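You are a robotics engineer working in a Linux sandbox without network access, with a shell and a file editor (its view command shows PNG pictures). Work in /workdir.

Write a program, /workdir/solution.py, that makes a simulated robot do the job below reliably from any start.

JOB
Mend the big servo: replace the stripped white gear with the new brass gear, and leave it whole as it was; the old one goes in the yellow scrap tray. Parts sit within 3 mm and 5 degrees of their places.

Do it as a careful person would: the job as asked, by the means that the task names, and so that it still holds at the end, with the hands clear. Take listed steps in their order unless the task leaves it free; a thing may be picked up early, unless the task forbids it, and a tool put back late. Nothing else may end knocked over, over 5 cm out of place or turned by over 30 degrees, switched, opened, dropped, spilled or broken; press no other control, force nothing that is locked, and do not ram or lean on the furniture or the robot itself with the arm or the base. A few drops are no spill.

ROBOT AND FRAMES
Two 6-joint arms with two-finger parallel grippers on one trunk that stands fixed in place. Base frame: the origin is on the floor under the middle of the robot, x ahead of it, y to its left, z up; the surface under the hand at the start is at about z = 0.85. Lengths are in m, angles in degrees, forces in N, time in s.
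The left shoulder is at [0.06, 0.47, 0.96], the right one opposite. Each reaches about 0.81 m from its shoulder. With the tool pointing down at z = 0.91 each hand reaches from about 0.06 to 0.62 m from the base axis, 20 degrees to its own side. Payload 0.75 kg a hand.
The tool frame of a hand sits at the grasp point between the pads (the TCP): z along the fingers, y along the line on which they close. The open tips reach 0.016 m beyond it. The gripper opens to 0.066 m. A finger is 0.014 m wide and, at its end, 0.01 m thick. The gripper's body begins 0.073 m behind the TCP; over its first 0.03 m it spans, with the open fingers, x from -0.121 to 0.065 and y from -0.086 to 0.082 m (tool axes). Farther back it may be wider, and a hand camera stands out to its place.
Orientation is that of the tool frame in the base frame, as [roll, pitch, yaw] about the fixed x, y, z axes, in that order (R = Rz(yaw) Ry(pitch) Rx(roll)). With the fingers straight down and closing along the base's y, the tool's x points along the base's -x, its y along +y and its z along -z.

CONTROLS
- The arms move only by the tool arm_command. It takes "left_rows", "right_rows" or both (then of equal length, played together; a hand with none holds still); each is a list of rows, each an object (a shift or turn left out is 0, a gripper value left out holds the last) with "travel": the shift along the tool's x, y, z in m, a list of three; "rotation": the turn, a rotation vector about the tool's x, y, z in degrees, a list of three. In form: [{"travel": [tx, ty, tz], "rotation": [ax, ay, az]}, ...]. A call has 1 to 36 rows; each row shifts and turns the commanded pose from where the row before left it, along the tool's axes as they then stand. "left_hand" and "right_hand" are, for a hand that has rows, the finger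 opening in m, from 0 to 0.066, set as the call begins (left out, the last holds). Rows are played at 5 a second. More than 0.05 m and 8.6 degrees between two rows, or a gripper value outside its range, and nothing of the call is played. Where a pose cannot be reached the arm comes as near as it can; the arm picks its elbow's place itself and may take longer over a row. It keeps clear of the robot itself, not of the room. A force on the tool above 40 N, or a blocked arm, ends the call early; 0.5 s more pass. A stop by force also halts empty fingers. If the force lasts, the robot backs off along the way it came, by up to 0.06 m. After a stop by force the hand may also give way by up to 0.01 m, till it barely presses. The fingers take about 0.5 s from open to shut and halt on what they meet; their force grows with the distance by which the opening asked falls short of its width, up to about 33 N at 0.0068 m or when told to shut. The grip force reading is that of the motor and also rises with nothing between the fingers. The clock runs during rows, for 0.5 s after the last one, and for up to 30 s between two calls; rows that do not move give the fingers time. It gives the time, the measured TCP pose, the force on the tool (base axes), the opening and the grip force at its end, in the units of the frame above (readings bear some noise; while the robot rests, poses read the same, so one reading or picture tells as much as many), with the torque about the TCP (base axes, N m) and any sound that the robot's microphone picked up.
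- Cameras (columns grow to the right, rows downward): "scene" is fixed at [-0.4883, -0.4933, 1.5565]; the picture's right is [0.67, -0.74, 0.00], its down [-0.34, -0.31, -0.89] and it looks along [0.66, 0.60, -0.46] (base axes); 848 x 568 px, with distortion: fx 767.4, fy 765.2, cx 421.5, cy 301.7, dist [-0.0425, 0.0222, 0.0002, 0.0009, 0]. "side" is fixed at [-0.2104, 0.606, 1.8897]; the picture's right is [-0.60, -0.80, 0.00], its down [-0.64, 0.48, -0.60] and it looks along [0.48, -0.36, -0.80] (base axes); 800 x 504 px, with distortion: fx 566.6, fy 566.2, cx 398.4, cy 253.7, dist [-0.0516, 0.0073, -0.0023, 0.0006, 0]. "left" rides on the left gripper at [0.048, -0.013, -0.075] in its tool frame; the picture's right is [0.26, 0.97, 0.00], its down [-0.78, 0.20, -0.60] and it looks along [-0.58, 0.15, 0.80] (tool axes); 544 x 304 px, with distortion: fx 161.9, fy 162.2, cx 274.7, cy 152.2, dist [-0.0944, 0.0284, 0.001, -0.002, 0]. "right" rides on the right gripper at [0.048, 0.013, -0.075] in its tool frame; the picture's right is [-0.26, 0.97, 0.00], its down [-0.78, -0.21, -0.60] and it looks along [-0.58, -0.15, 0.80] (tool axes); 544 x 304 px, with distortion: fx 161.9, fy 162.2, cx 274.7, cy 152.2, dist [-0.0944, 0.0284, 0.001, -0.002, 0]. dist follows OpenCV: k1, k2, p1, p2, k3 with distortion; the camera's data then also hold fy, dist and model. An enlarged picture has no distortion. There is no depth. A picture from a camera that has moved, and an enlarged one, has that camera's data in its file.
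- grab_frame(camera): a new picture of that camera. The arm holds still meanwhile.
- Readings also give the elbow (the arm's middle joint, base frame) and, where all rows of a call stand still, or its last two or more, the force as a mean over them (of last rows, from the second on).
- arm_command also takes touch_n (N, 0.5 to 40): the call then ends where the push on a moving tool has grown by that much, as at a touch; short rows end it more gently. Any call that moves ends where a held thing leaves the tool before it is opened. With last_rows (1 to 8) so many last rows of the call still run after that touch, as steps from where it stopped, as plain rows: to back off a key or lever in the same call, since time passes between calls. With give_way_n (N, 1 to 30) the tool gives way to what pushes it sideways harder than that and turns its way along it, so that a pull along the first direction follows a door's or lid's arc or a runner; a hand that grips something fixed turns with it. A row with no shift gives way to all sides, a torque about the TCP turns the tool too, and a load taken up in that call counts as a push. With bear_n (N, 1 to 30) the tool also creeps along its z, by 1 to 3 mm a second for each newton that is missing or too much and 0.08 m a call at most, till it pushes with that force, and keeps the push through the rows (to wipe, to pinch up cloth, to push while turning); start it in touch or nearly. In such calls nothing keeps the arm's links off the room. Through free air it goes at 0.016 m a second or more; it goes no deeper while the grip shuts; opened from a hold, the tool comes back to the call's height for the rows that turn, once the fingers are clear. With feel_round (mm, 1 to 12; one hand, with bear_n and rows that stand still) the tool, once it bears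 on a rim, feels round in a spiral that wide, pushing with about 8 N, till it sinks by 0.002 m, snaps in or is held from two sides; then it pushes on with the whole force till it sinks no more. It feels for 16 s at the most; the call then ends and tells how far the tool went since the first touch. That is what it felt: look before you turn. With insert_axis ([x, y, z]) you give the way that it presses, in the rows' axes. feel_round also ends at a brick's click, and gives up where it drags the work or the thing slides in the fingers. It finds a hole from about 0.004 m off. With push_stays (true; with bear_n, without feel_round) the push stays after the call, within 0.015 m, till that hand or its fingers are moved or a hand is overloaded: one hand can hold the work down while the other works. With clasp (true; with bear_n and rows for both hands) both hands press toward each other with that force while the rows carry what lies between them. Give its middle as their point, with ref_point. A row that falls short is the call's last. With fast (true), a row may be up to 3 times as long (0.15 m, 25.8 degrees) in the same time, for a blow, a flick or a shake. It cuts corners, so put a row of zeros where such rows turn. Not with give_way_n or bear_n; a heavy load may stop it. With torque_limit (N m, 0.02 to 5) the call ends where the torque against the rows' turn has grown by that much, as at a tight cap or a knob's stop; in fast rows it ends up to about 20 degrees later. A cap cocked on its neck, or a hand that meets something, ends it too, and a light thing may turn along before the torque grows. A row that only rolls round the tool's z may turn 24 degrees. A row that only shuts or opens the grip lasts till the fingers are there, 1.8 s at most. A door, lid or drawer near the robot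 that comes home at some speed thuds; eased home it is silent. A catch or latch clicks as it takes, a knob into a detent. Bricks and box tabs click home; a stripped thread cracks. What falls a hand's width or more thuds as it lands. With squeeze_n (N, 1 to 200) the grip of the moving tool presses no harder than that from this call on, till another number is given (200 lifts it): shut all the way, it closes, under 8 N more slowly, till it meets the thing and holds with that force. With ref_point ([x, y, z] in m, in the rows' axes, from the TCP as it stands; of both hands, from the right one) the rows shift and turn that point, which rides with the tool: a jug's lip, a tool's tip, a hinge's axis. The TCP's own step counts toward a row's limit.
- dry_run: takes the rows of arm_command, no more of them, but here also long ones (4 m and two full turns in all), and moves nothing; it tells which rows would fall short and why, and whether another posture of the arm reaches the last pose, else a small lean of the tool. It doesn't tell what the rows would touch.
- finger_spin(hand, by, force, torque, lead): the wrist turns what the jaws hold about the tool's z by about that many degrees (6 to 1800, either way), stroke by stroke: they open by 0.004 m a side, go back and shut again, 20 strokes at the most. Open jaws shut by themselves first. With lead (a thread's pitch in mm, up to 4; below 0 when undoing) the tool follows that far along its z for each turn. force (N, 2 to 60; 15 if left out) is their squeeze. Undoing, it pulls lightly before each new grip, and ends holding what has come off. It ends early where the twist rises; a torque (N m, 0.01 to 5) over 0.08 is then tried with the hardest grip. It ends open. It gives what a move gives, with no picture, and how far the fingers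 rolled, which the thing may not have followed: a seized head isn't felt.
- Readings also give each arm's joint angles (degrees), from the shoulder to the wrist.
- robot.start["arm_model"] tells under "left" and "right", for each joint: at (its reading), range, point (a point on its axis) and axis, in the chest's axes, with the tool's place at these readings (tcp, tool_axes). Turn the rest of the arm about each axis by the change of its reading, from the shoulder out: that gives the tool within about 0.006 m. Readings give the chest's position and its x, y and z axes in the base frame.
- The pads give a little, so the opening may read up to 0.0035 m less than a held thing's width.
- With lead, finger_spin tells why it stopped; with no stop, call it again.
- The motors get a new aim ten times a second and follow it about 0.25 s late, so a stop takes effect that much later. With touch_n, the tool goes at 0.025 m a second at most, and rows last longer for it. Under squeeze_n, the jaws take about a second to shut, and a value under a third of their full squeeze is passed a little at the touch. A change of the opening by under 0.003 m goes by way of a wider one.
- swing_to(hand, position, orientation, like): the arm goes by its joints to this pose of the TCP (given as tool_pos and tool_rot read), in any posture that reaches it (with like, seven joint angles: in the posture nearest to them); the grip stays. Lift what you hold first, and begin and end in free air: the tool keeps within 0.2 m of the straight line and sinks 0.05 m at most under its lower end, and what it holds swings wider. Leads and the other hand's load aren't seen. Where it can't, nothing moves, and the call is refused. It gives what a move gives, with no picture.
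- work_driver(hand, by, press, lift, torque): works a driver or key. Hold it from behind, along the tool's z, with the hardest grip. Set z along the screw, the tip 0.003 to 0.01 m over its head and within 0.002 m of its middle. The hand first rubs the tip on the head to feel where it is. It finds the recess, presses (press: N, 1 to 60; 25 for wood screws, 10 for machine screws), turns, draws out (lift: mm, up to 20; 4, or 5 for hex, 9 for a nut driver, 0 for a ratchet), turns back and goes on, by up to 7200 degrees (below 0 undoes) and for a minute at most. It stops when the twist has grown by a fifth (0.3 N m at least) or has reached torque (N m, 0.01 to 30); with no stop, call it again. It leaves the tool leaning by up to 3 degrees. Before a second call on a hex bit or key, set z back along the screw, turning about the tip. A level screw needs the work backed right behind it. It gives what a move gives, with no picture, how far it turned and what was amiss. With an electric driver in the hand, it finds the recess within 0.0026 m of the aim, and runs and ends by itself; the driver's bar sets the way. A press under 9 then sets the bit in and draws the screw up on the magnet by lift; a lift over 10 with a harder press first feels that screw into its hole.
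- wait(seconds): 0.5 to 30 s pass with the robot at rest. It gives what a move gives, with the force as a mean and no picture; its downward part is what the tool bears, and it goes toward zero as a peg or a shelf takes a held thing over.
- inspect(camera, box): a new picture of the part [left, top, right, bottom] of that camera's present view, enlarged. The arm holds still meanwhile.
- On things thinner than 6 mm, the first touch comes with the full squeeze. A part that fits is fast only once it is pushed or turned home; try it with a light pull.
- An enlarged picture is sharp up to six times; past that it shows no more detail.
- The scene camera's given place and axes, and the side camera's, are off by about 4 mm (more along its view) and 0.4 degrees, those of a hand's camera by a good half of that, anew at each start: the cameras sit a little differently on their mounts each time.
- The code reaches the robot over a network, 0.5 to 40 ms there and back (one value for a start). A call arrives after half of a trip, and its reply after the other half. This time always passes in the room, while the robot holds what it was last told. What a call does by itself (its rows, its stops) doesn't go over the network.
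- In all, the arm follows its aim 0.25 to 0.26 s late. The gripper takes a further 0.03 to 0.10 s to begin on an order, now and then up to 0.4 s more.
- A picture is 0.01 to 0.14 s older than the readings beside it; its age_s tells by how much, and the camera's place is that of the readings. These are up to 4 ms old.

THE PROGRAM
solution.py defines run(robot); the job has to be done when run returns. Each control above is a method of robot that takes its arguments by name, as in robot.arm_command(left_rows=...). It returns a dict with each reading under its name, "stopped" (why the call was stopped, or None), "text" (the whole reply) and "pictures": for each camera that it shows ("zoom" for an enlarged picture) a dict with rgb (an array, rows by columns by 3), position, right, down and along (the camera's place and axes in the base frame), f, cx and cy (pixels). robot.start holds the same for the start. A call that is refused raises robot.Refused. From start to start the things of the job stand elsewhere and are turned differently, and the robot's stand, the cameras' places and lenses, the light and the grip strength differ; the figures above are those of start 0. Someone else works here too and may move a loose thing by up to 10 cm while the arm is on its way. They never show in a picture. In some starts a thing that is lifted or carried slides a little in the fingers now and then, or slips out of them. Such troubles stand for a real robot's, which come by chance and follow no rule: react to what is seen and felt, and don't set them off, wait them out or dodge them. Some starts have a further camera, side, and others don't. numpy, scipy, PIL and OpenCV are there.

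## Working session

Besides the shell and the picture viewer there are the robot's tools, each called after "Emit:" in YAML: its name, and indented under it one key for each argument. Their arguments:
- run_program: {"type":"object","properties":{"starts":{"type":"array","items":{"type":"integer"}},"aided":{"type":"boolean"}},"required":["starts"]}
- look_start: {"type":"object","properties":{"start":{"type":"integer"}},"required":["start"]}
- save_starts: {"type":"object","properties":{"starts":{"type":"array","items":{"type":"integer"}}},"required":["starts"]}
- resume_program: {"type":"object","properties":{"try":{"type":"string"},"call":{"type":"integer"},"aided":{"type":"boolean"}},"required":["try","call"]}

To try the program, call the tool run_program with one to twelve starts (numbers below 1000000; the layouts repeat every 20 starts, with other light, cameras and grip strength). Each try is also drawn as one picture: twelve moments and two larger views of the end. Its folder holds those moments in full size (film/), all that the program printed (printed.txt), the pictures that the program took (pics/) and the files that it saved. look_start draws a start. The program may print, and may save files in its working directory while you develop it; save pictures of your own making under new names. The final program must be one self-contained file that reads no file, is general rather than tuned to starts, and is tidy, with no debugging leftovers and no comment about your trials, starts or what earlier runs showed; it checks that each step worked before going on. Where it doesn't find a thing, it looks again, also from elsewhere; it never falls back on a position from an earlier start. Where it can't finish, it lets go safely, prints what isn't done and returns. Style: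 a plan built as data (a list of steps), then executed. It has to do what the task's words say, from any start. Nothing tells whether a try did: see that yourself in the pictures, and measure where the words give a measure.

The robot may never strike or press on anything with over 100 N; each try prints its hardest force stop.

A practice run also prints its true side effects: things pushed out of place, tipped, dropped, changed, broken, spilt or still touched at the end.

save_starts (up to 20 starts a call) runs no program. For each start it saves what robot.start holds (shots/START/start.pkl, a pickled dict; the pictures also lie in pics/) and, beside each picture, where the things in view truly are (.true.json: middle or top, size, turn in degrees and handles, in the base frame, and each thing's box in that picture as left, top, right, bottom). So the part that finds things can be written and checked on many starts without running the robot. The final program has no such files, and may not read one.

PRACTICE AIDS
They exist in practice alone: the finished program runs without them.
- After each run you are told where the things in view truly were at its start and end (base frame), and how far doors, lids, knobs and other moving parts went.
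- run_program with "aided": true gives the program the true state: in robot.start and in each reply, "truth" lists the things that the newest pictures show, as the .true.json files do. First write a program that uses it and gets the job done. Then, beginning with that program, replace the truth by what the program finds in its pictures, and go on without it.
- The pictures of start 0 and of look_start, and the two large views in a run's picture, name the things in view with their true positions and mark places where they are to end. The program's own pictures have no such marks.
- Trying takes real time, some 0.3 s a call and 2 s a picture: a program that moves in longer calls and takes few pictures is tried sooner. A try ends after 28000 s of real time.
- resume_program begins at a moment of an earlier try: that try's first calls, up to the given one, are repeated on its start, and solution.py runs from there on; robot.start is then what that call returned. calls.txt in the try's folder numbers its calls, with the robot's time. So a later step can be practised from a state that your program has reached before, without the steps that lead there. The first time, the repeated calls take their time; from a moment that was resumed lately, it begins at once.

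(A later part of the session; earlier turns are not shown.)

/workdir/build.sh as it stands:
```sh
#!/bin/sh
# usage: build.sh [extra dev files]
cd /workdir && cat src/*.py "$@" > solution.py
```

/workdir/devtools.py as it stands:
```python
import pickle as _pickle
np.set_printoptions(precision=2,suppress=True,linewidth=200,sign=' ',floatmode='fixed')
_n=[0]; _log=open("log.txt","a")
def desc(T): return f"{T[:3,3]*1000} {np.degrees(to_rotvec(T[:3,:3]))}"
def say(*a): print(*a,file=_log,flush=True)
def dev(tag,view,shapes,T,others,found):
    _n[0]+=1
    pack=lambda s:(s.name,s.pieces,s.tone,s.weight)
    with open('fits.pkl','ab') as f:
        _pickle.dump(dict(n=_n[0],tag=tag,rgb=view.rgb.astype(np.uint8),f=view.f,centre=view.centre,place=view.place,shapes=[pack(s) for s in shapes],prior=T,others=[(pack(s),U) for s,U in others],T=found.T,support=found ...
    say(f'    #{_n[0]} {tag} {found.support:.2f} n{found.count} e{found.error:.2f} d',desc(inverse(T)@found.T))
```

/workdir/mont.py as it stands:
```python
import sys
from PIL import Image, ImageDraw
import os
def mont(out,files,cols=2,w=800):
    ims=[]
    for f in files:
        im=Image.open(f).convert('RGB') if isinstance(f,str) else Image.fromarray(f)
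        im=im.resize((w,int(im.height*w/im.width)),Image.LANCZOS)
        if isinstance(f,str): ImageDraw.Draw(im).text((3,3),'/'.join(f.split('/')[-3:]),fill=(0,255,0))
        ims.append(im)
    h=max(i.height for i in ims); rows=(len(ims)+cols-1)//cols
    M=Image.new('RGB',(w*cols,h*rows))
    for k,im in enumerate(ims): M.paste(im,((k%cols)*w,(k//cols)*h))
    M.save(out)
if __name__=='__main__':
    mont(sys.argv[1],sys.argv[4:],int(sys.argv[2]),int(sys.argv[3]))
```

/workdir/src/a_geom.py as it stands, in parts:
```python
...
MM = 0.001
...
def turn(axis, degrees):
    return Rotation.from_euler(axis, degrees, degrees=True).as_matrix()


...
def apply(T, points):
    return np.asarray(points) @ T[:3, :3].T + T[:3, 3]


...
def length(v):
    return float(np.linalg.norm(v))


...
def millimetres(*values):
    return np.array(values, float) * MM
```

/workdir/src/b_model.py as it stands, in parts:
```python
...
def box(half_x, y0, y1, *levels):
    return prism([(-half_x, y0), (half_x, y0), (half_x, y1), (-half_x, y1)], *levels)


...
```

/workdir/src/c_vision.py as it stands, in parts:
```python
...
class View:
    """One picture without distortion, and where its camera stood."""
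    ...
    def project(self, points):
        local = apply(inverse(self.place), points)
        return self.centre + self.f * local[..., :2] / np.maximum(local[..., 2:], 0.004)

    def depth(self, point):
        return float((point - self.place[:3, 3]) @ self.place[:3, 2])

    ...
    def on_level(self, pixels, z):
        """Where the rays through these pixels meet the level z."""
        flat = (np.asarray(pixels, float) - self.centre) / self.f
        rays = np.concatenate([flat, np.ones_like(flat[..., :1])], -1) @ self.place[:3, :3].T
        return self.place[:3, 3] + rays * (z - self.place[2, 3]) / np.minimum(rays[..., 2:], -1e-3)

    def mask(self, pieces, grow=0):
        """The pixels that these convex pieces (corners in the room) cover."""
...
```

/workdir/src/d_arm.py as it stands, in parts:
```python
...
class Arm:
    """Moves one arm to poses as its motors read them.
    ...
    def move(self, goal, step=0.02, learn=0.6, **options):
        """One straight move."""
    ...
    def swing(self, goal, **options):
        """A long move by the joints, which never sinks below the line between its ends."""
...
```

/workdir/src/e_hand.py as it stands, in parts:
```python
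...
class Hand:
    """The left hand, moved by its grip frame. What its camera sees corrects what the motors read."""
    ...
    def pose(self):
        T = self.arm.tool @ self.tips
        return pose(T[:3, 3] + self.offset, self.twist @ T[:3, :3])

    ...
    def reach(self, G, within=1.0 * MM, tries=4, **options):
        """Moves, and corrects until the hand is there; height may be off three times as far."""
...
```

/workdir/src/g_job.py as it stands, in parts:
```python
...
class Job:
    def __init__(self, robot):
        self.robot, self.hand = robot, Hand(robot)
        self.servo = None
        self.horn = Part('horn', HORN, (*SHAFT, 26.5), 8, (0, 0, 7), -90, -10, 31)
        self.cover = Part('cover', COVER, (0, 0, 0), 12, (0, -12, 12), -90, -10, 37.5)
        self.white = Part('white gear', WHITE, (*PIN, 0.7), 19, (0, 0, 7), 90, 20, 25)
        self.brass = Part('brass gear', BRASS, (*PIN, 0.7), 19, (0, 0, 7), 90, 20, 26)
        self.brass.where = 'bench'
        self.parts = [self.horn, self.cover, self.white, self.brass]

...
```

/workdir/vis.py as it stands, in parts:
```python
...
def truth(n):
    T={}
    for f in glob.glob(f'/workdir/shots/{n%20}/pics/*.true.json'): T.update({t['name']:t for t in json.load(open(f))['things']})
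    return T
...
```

```bash
cd /workdir
sed -i 's/(\*PIN, 0.7)/(*PIN, 0.3)/' src/g_job.py; cp t.py t_trial.py
cat > t.py <<'E'
def run(robot):
    h=Hand(robot); b=Arm(robot,'right'); out=[]
    b.move(pose([0.25,-0.6,1.16],b.tool[:3,:3]))
    h.move(pose([*h.pose[:2,3],1.15],h.pose[:3,:3]))
    cam=View(robot.start['pictures']['scene'])
    p=np.array([.40,.02,1.02]); d=p+[0,0,.1]-cam.place[:3,3]; az=np.degrees(np.arctan2(d[1],d[0])); el=np.degrees(np.arctan2(-d[2],length(d[:2])))
    for hd,op in ((0,.05),(90,.05),(180,.05),(180,.066),(180,.03),(45,.05),(135,.05)):
        R=turn('z',az)@turn('y',el)@turn('z',hd)@np.diag([1.,-1,-1])
        ok=h.swing(pose(p,R),left_hand=op); h.reach(pose(p,R),.002)
        c=cam.project(p+R@[0,0,-.11]); r=robot.inspect(camera='scene',box=[int(c[0]-165),int(c[1]-110),int(c[0]+165),int(c[1]+110)])
        out.append(dict(pic=r['pictures']['zoom'],G=h.pose,op=h.arm.opening,ok=ok,q=h.arm.angles))
    _pickle.dump(out,open('hand.pkl','wb'))
E
./build.sh devtools.py t.py; python mont.py v/a.png 4 480 $(for i in $(seq 0 19); do echo shots/$i/pics/000_scene.png; done)
```

```text
(no output)
```

Emit:
run_program:
  starts: [1]

```text
start 1: the program ran to its end; ended at 59 s after 37 calls; force stops 0; side effects: none; picture: runs/020_start1/film.png
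truly, at the start (base frame, m): new brass gear middle [0.341, -0.022, 0.858], turned -106.0 degrees; black gear cover middle [0.305, 0.08, 0.912], turned -90.0 degrees; red servo horn middle [0.305, 0.061, 0.934], turned -90.0 degrees; scrap tray top [0.295, -0.15, 0.854], turned -90.0 degrees; yellow scrap tray middle [0.295, -0.15, 0.862], turned -90.0 degrees; aa battery middle [0.37, -0.34, 0.857], turned -77.0 degrees; big servo leaflet middle [0.335, 0.462, 0.983], turned -89.0 degrees; camera tripod middle [0.705, 0.062, 1.115], turned -39.0 degrees; wire cutters handle middle [0.552, 0.084, 0.856], turned to -0.0 degrees (shut 0.0, open 22.0); wire cutters middle [0.553, 0.052, 0.855], turned -21.0 degrees; tripod pan head middle [0.665, 0.094, 1.398], turned to -0.0 degrees (shut -180.0, open 180.0)
truly, at the end (base frame, m): new brass gear middle [0.341, -0.022, 0.858], turned -106.0 degrees; black gear cover middle [0.305, 0.08, 0.912], turned -90.0 degrees; red servo horn middle [0.305, 0.061, 0.934], turned -90.0 degrees; scrap tray top [0.295, -0.15, 0.854], turned -90.0 degrees; wire cutters middle [0.553, 0.052, 0.855], turned -21.0 degrees; wire cutters handle middle [0.552, 0.084, 0.856], turned to -0.0 degrees (shut 0.0, open 22.0); yellow scrap tray middle [0.295, -0.15, 0.862], turned -90.0 degrees; camera tripod middle [0.709, 0.055, 1.115], turned -37.0 degrees; servo connector middle [0.741, 0.111, 0.852], turned 9.0 degrees; aa battery middle [0.37, -0.34, 0.857], turned -77.0 degrees; big servo leaflet middle [0.335, 0.462, 0.983], turned -89.0 degrees
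truly, parts that move: wire cutters handle turns from 0 (shut) to 22 (open) degrees: -0 at the start, -0 to -0 on the way, -0 at the end; tripod pan head turns from -180 (shut) to 180 (open) degrees: -0 at the start, -0 to -0 on the way, -0 at the end; tripod tilt handle turns from -40 (shut) to 80 (open) degrees: -0 at the start, -0 to -0 on the way, -0 at the end
```

View /workdir/v/a.png

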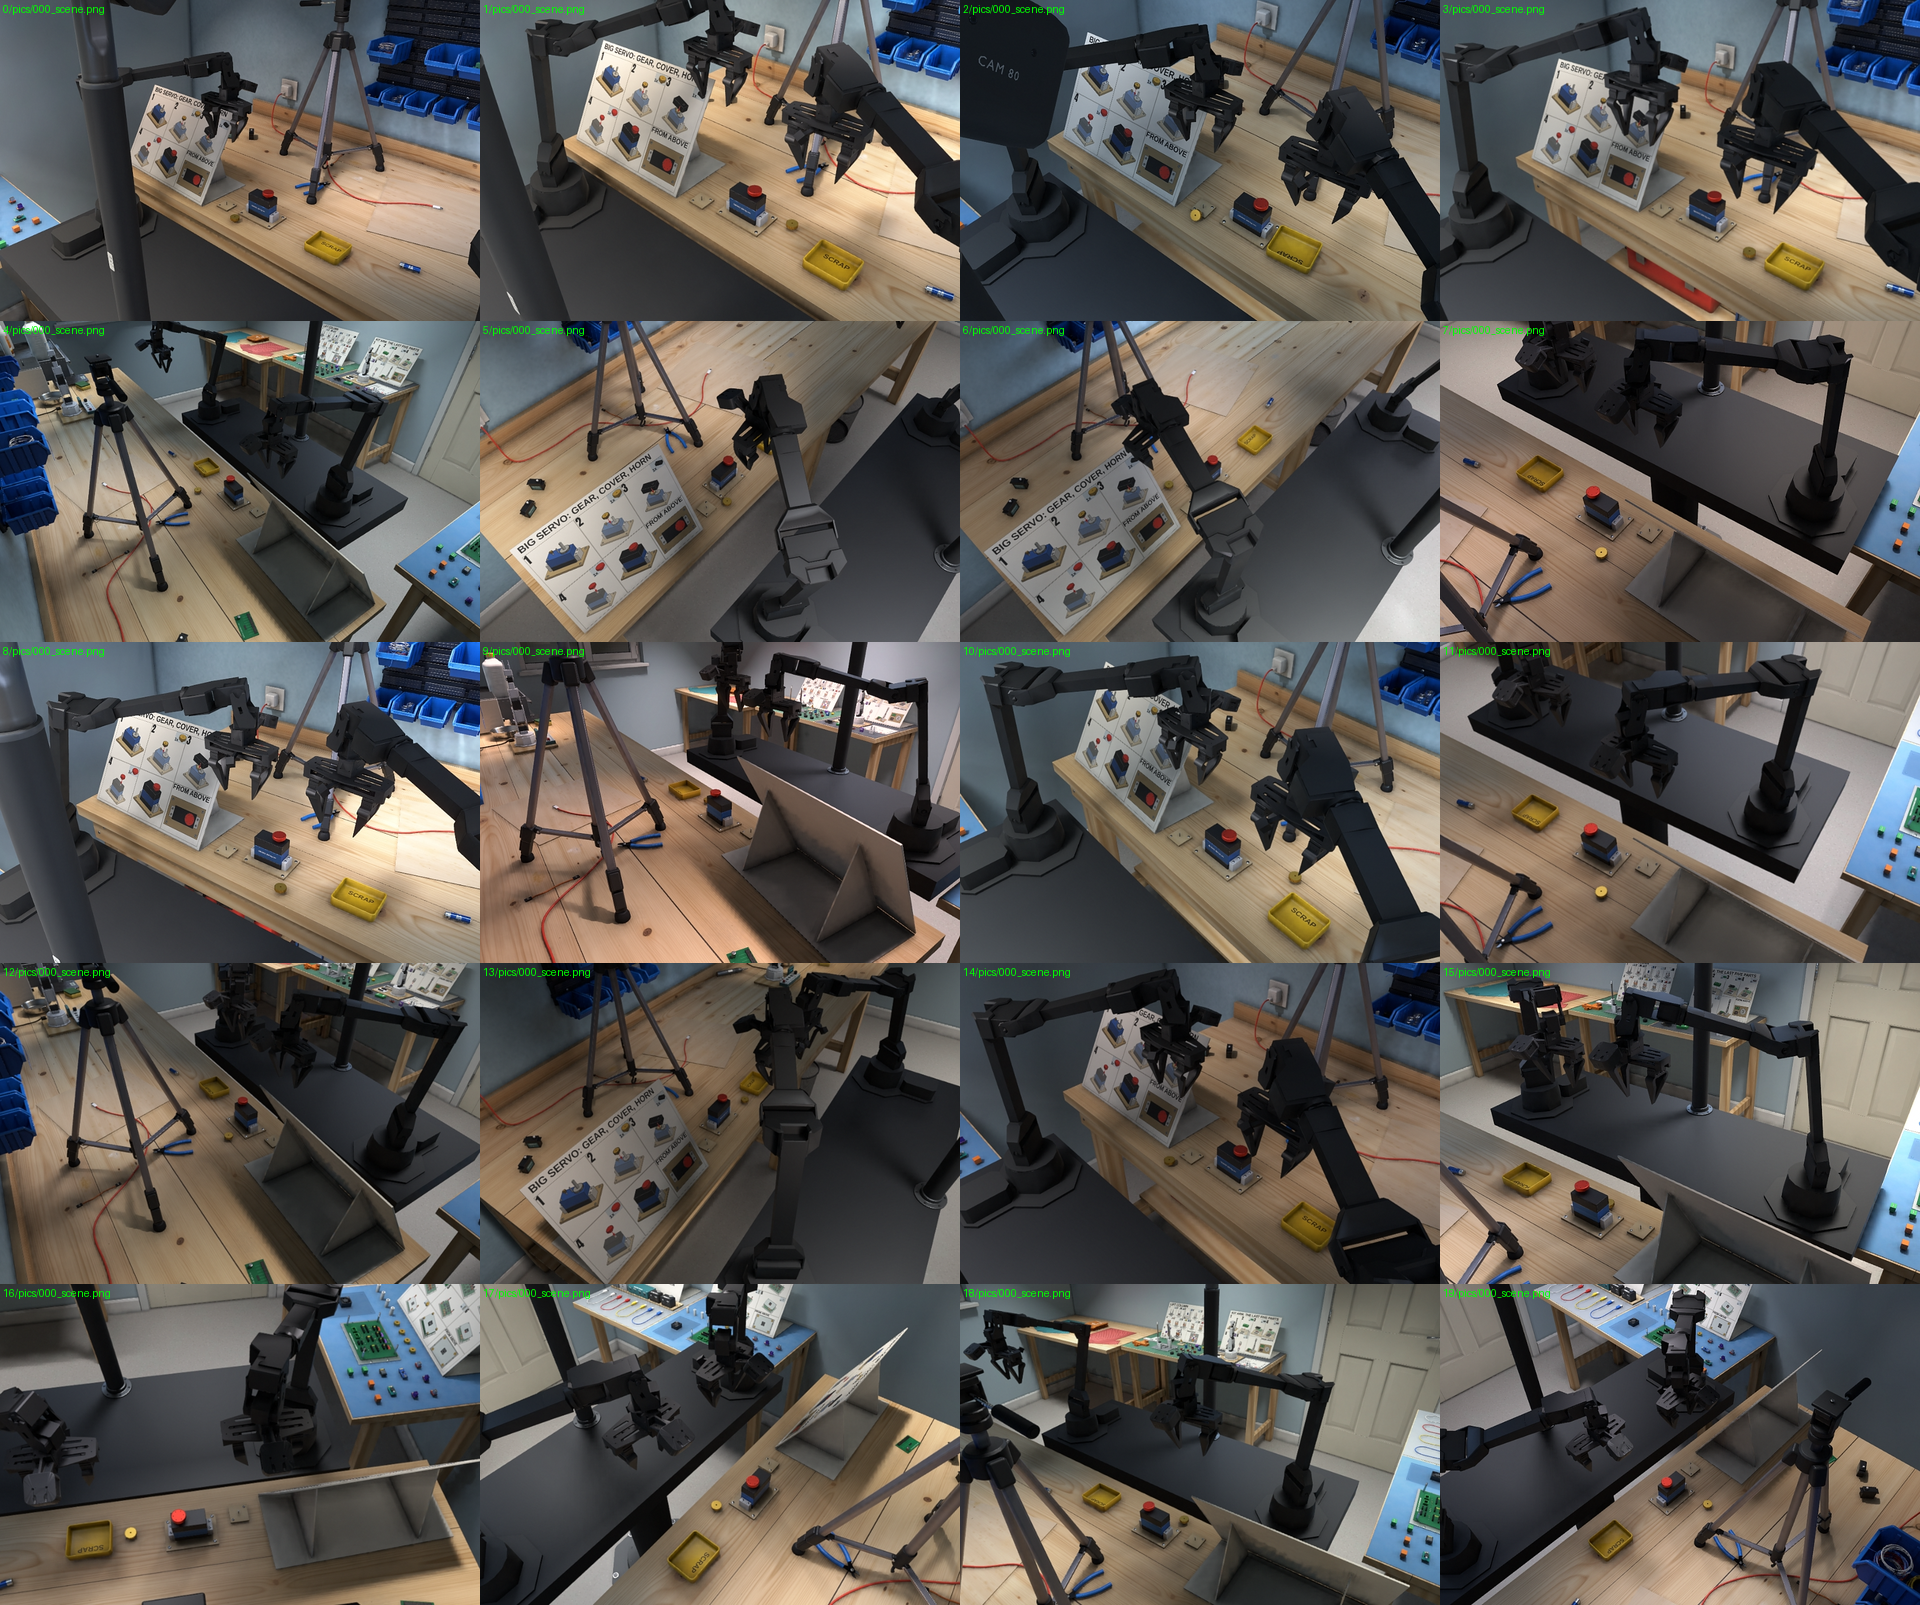

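```bash
cd /workdir; cat > hv.py <<'E'
from vis import *
D=pickle.load(open('runs/020_start1/hand.pkl','rb')); ims=[]
for d in D[:4]:
    v=View(d['pic']); G=d['G']; k=1100/v.size[0]; im=cv2.resize(np.clip(255*(v.rgb/255)**.55,0,255).astype(np.uint8),None,fx=k,fy=k,interpolation=cv2.INTER_CUBIC)
    side=np.argmax(abs(G[:3,:2].T@v.place[:3,0]))
    for a in range(-140,141,20):
        for z in range(0,-241,-20):
            p=np.zeros(3); p[side]=a; p[2]=z; px=(v.project(apply(G,p*MM))*k).astype(int); cv2.circle(im,tuple(px),2,(0,255,0) if a%100 or z%100 else (255,0,0),-1)
            if z==0 and a%40==0: cv2.putText(im,'xy'[side]+str(a),tuple(px+[-15,20]),0,.45,(0,0,255),1)
    ims.append(im); print(d['ok'],d['op'],np.degrees(d['q']))
mont('v/a.png',ims,2,950)
E
python hv.py
```

```text
False 0.0661 [ 43.50  51.67  16.45  26.95 116.57 -97.18]
False 0.0661 [ 43.30  50.03  22.60  26.28 113.90  -9.39]
False 0.0661 [  43.05   52.78   15.24   26.88  116.64   81.95]
False 0.0661 [  43.07   51.73   17.93   26.87  115.71   81.77]
```

View /workdir/v/a.png

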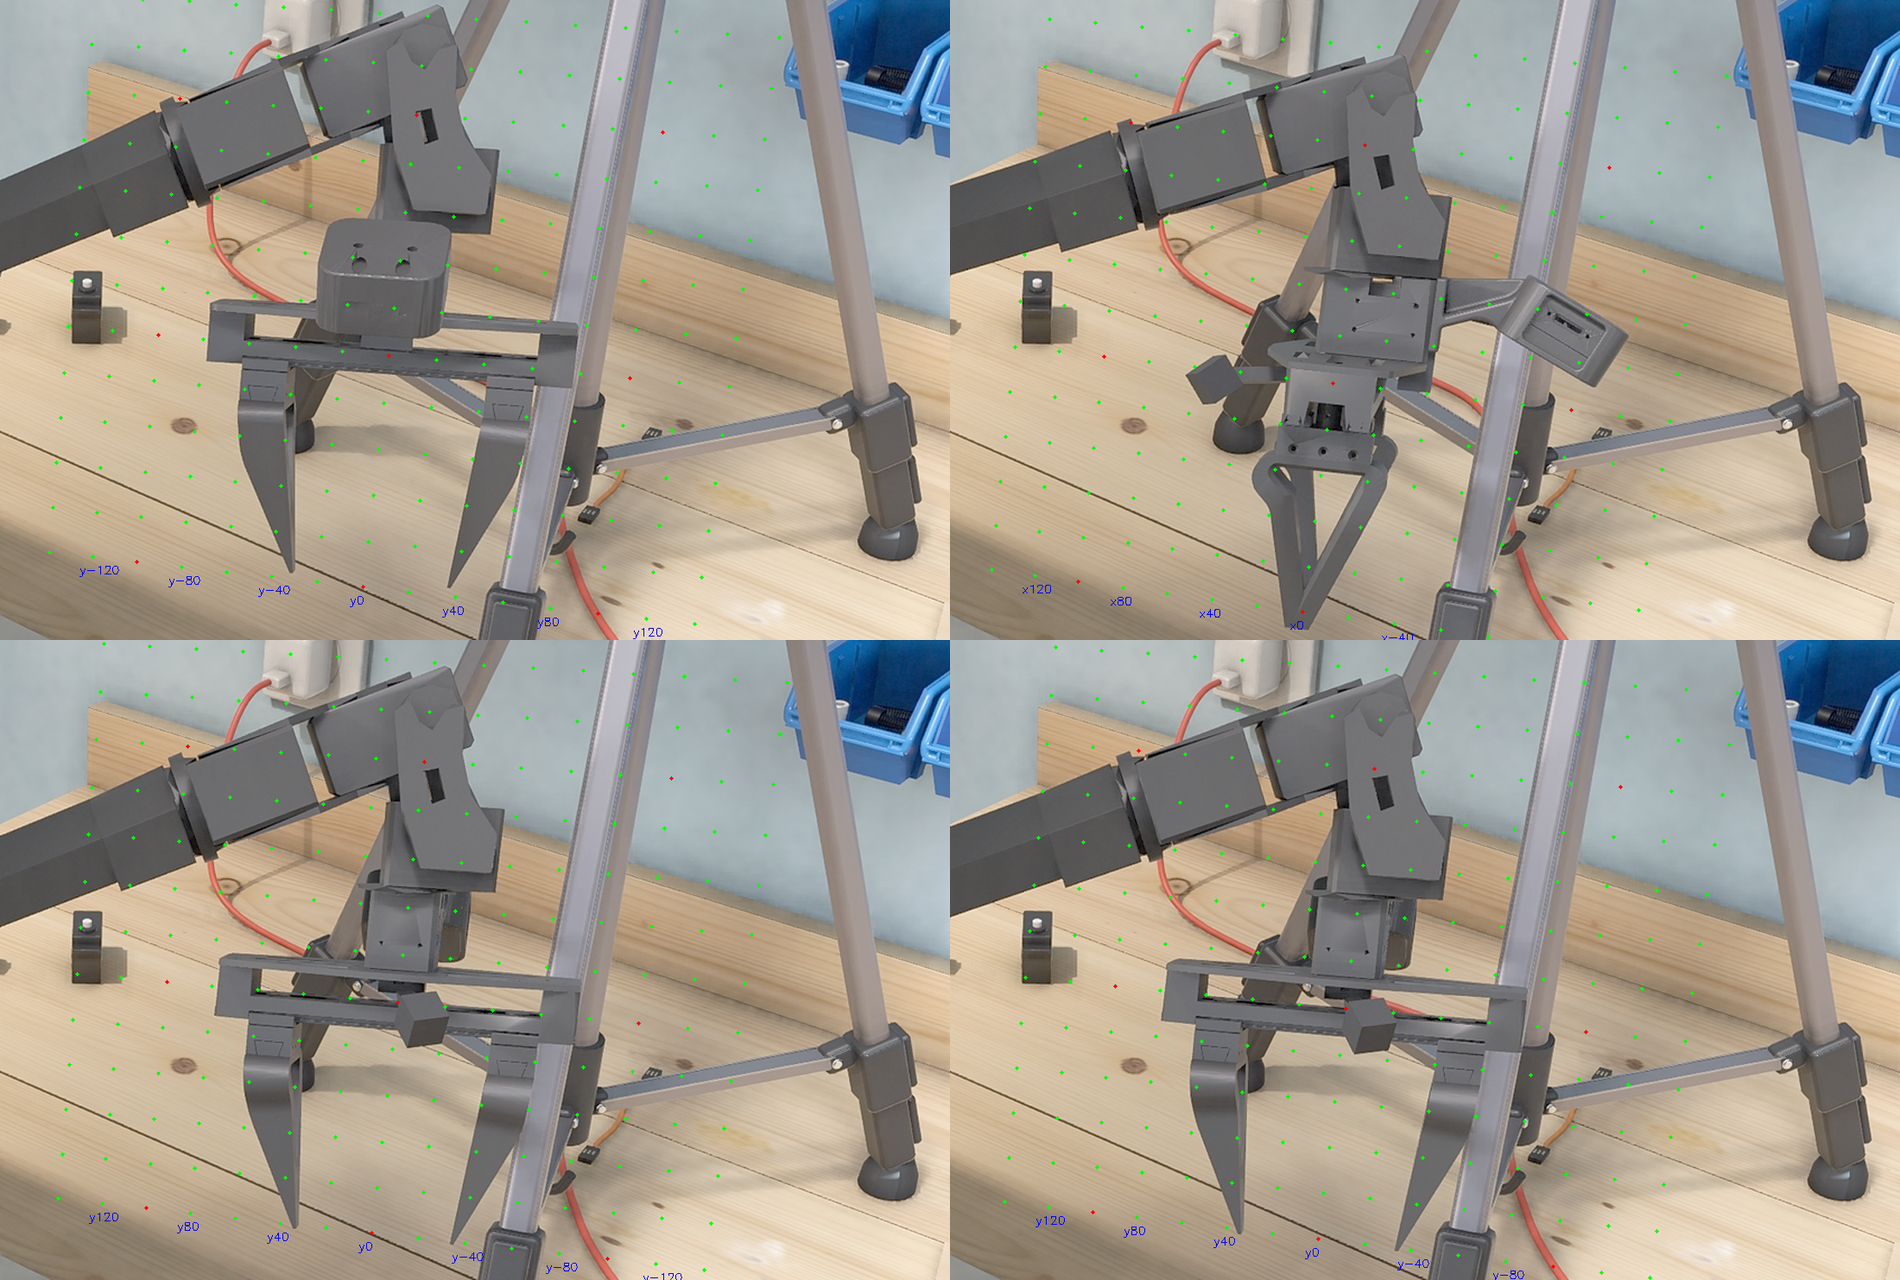

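```bash
cd /workdir && python -c "
from vis import *
D=pickle.load(open('runs/020_start1/hand.pkl','rb'))
for d in D: print(d['G'][:3,3],d['pic']['position'],d['pic']['f'],np.degrees(d['q']))
for n in range(20):
    T=truth(n); c=np.array(T['black gear cover']['centre']); print(n,c,[(np.round((np.array(T[k]['centre'])-c)*1000),T[k].get('size'),T[k].get('yaw',T[k].get('turn'))) for k in ('camera tripod','big servo leaflet') if k in T])
print(T['camera tripod'])
"
```

```text
[ 0.38  0.05  1.01] [-0.31 -0.37  1.54] 1955.1 [ 43.50  51.67  16.45  26.95 116.57 -97.18]
[ 0.38  0.05  1.00] [-0.31 -0.37  1.54] 1955.1 [ 43.30  50.03  22.60  26.28 113.90  -9.39]
[ 0.38  0.04  1.01] [-0.31 -0.37  1.54] 1955.1 [  43.05   52.78   15.24   26.88  116.64   81.95]
[ 0.38  0.04  1.01] [-0.31 -0.37  1.54] 1955.1 [  43.07   51.73   17.93   26.87  115.71   81.77]
[ 0.38  0.05  1.00] [-0.31 -0.37  1.54] 1955.1 [  43.12   50.38   22.08   26.34  114.24   80.81]
[ 0.38  0.05  1.00] [-0.31 -0.37  1.54] 1955.1 [ 43.50  50.97  20.21  26.79 115.05 -53.13]
[ 0.38  0.05  1.00] [-0.31 -0.37  1.54] 1955.1 [  43.08   48.82   24.93   26.05  112.72   35.25]
0 [ 0.35  0.18  0.91] [(array([400.00, -18.00, 203.00]), [0.341, 0.389, 0.531], -39.0), (array([  21.00,  374.00,   71.00]), [0.42, 0.193, 0.265], -93.0)]
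1 [ 0.30  0.08  0.91] [(array([400.00, -18.00, 203.00]), [0.341, 0.389, 0.531], -39.0), (array([  30.00,  382.00,   71.00]), [0.42, 0.193, 0.265], -89.0)]
2 [ 0.35  0.08  0.91] [(array([400.00, -18.00, 203.00]), [0.341, 0.389, 0.531], -39.0), (array([  24.00,  382.00,   71.00]), [0.42, 0.193, 0.265], -89.0)]
3 [ 0.41  0.08  0.91] [(array([  17.00,  365.00,   71.00]), [0.42, 0.193, 0.265], -88.0)]
4 [ 0.35  0.23  0.91] [(array([400.00, -18.00, 203.00]), [0.341, 0.389, 0.531], -39.0), (array([  16.00,  392.00,   71.00]), [0.42, 0.193, 0.265], -90.0)]
5 [ 0.46  0.23  0.91] [(array([  34.00,  381.00,   71.00]), [0.42, 0.193, 0.265], -93.0)]
6 [ 0.35  0.18  0.91] [(array([400.00, -18.00, 203.00]), [0.341, 0.389, 0.531], -39.0), (array([  44.00,  390.00,   71.00]), [0.42, 0.193, 0.265], -90.0)]
7 [ 0.41  0.08  0.91] [(array([  28.00,  374.00,   71.00]), [0.42, 0.193, 0.265], -91.0)]
8 [ 0.35  0.08  0.91] [(array([  32.00,  377.00,   71.00]), [0.42, 0.193, 0.265], -92.0)]
9 [ 0.46  0.08  0.91] [(array([  19.00,  369.00,   71.00]), [0.42, 0.193, 0.265], -94.0)]
10 [ 0.35  0.13  0.91] [(array([400.00, -18.00, 203.00]), [0.341, 0.389, 0.531], -39.0), (array([  35.00,  372.00,   71.00]), [0.42, 0.193, 0.265], -92.0)]
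11 [ 0.41  0.18  0.91] [(array([400.00, -18.00, 203.00]), [0.341, 0.389, 0.531], -39.0), (array([  32.00,  387.00,   71.00]), [0.42, 0.193, 0.265], -92.0)]
12 [ 0.35  0.13  0.91] [(array([400.00, -18.00, 203.00]), [0.341, 0.389, 0.531], -39.0), (array([  19.00,  364.00,   71.00]), [0.42, 0.193, 0.265], -93.0)]
13 [ 0.46  0.08  0.91] []
14 [ 0.41  0.13  0.91] [(array([  44.00,  390.00,   71.00]), [0.42, 0.193, 0.265], -90.0)]
15 [ 0.41  0.08  0.91] [(array([  18.00,  362.00,   71.00]), [0.42, 0.193, 0.265], -94.0)]
16 [ 0.30  0.18  0.91] [(array([400.00, -18.00, 203.00]), [0.341, 0.389, 0.531], -39.0), (array([  15.00,  382.00,   71.00]), [0.42, 0.193, 0.265], -88.0)]
17 [ 0.41  0.08  0.91] [(array([  44.00,  390.00,   71.00]), [0.42, 0.193, 0.265], -90.0)]
18 [ 0.35  0.18  0.91] [(array([400.00, -18.00, 203.00]), [0.341, 0.389, 0.531], -39.0), (array([  10.00,  384.00,   71.00]), [0.42, 0.193, 0.265], -89.0)]
19 [ 0.35  0.08  0.91] [(array([400.00, -18.00, 203.00]), [0.341, 0.389, 0.531], -39.0), (array([  25.00,  389.00,   71.00]), [0.42, 0.193, 0.265], -89.0)]
{'name': 'camera tripod', 'centre': [0.755, 0.062, 1.115], 'size': [0.341, 0.389, 0.531], 'yaw': -39.0, 'tilt': 0, 'foot_top_z': [0.85, 1.381], 'box': [101, 184, 272, 366]}
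```

View /workdir/runs/020_start1/film.png

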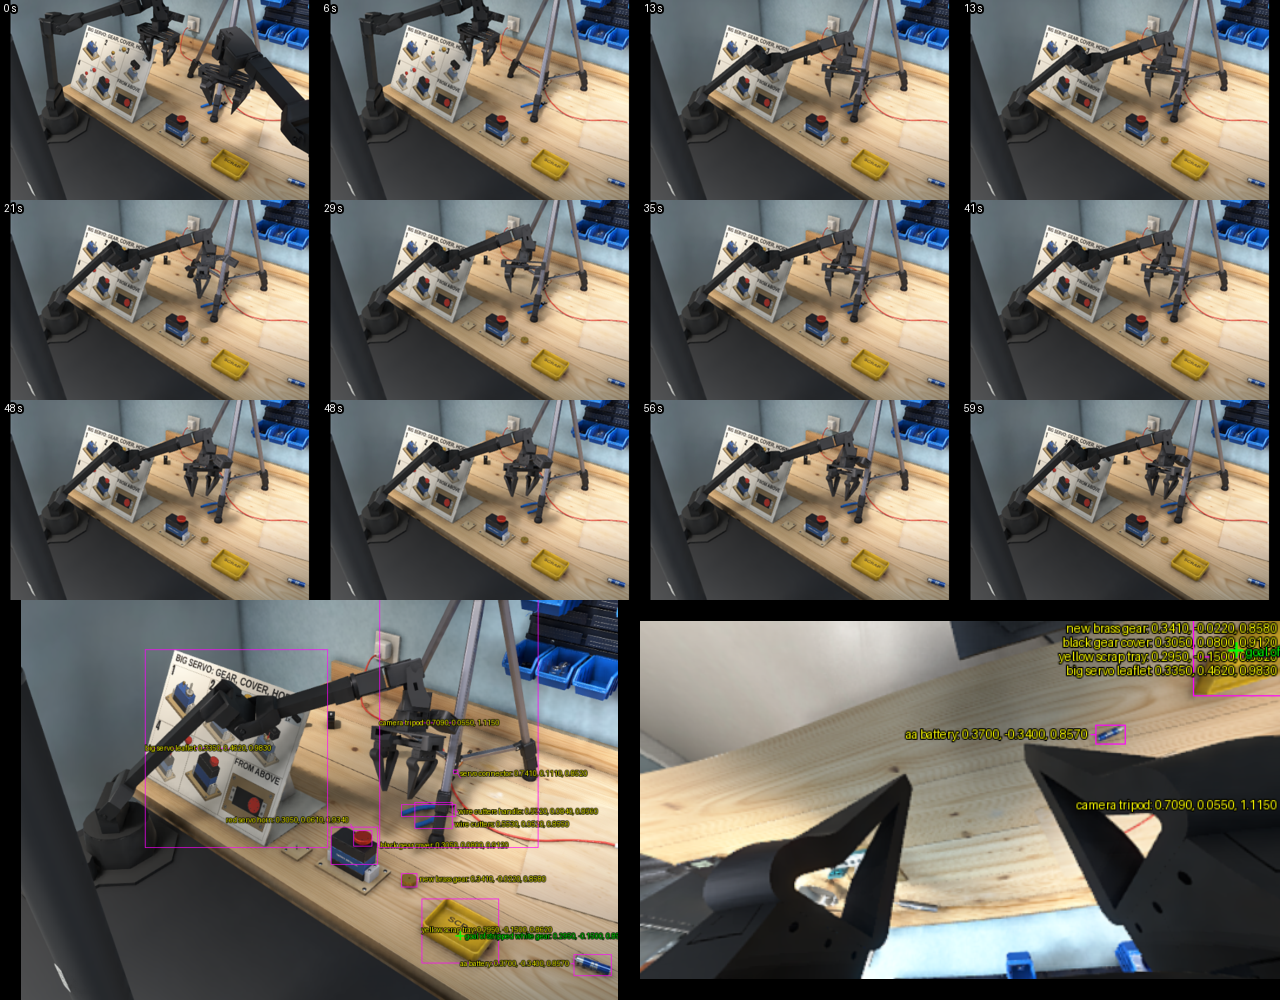

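```bash
cd /workdir && python -c "
from vis import *
ims=[]
for n in (1,4,17,19):
    st=pickle.load(open(f'shots/{n}/start.pkl','rb')); v=View(st['pictures']['scene']); c=np.array(truth(n)['black gear cover']['centre'])-[0,0,.012]
    im=np.clip(255*(v.rgb/255)**.7,0,255).astype(np.uint8).copy()
    for x in range(0,601,100):
        for y in range(-300,301,100):
            p=v.project(c+millimetres(x,y,-50)).astype(int); cv2.circle(im,tuple(p),2,(0,255,0),-1); cv2.putText(im,f'{x//100},{y//100}',tuple(p),0,.35,(0,0,255),1)
    for z in range(-50,500,100):
        p=v.project(c+millimetres(360,14,z)).astype(int); cv2.circle(im,tuple(p),3,(255,0,255),-1)
    ims.append(im)
mont('v/a.png',ims,2,950)
"
```

```text
(no output)
```

View /workdir/v/a.png

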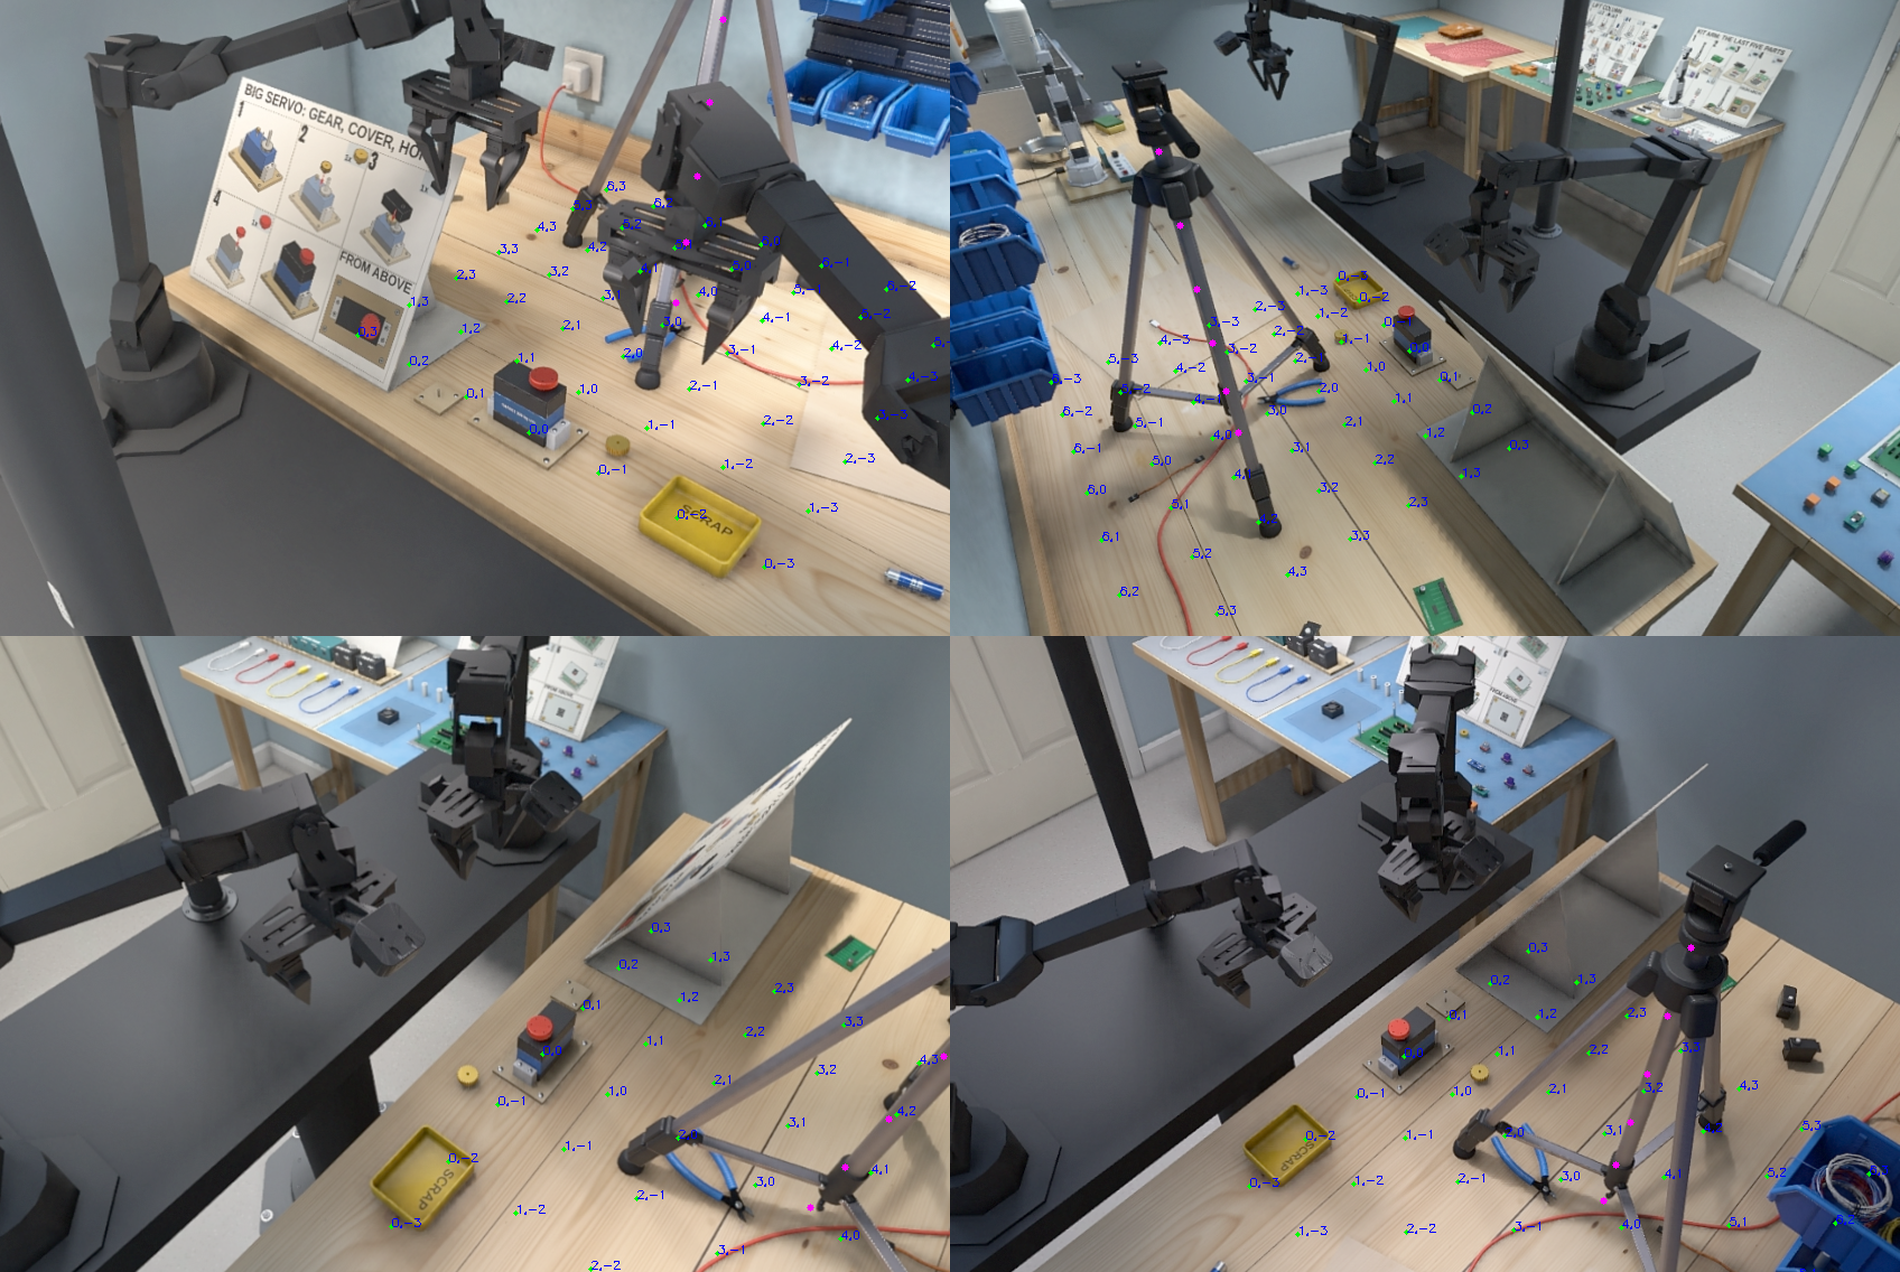

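```bash
cd /workdir
cat > fs.py <<'E'
from vis import *
def red(rgb):
    r,g,b=rgb[...,0],rgb[...,1],rgb[...,2]
    return r>1.9*np.maximum(g,b)+8
def patches(view,mask,level,smallest,largest):
    count,labels,stats,centres=cv2.connectedComponentsWithStats(mask.astype(np.uint8))
    pts=view.on_level(centres,level); out=[]
    for k in range(1,count):
        scale=view.depth(pts[k])/view.f
        if smallest<np.sqrt(stats[k,4])*scale and max(stats[k,2:4])*scale<largest: out.append((pts[k],np.sqrt(stats[k,4])*scale))
    return out
for n in range(20):
    st=pickle.load(open(f'shots/{n}/start.pkl','rb')); h=np.array(truth(n)['red servo horn']['centre']); s=f'{n} '
    for cam,p in st['pictures'].items():
        v=View(p); P=patches(v,red(v.rgb),.94,.012,.06); d=[length((q-h)[:2])*1000 for q,_ in P]
        s+=f'| {cam} {len(P)} '+(f'{min(d):.0f} sz{P[np.argmin(d)][1]*1000:.0f}' if d else '')
    print(s)
E
python fs.py
```

```text
0 | scene 4 16 sz26| right 0 | left 3 11 sz31| side 4 3 sz29
1 | scene 5 4 sz27| right 1 8 sz34| left 3 10 sz33| side 4 11 sz27
2 | scene 4 9 sz27| right 1 12 sz22| left 4 15 sz29| side 4 2 sz27
3 | scene 4 14 sz26| right 0 | left 1 15 sz28| side 5 9 sz26
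4 | scene 2 9 sz25| right 0 | left 3 22 sz36| side 2 6 sz27
5 | scene 5 6 sz28| right 0 | left 1 220 sz21| side 3 3 sz30
6 | scene 5 4 sz27| right 0 | left 4 17 sz32| side 1 3 sz28
7 | scene 1 6 sz28| right 1 177 sz23| left 3 232 sz22| side 5 7 sz20
8 | scene 6 2 sz26| right 1 25 sz31| left 3 6 sz28| side 5 3 sz25
9 | scene 5 13 sz25| right 1 184 sz13| left 1 12 sz28| side 2 3 sz27
10 | scene 4 15 sz27| right 1 17 sz27| left 3 8 sz29| side 3 9 sz24
11 | scene 1 6 sz28| right 0 | left 3 20 sz32| side 5 5 sz26
12 | scene 3 2 sz26| right 1 15 sz31| left 3 7 sz33| side 1 4 sz28
13 | scene 5 12 sz26| right 0 | left 1 22 sz28| side 4 1 sz30
14 | scene 4 2 sz27| right 0 | left 4 6 sz19| side 2 8 sz27
15 | scene 3 6 sz26| right 0 | left 1 4 sz29| side 5 10 sz25
16 | scene 1 7 sz29| right 1 1 sz35| left 3 8 sz34| side 4 7 sz25
17 | scene 3 9 sz29| right 0 | left 1 9 sz28| side 4 4 sz23
18 | scene 5 9 sz27| right 0 | left 3 14 sz31| side 5 11 sz20
19 | scene 4 7 sz29| right 1 15 sz16| left 3 24 sz31| side 5 5 sz24
```

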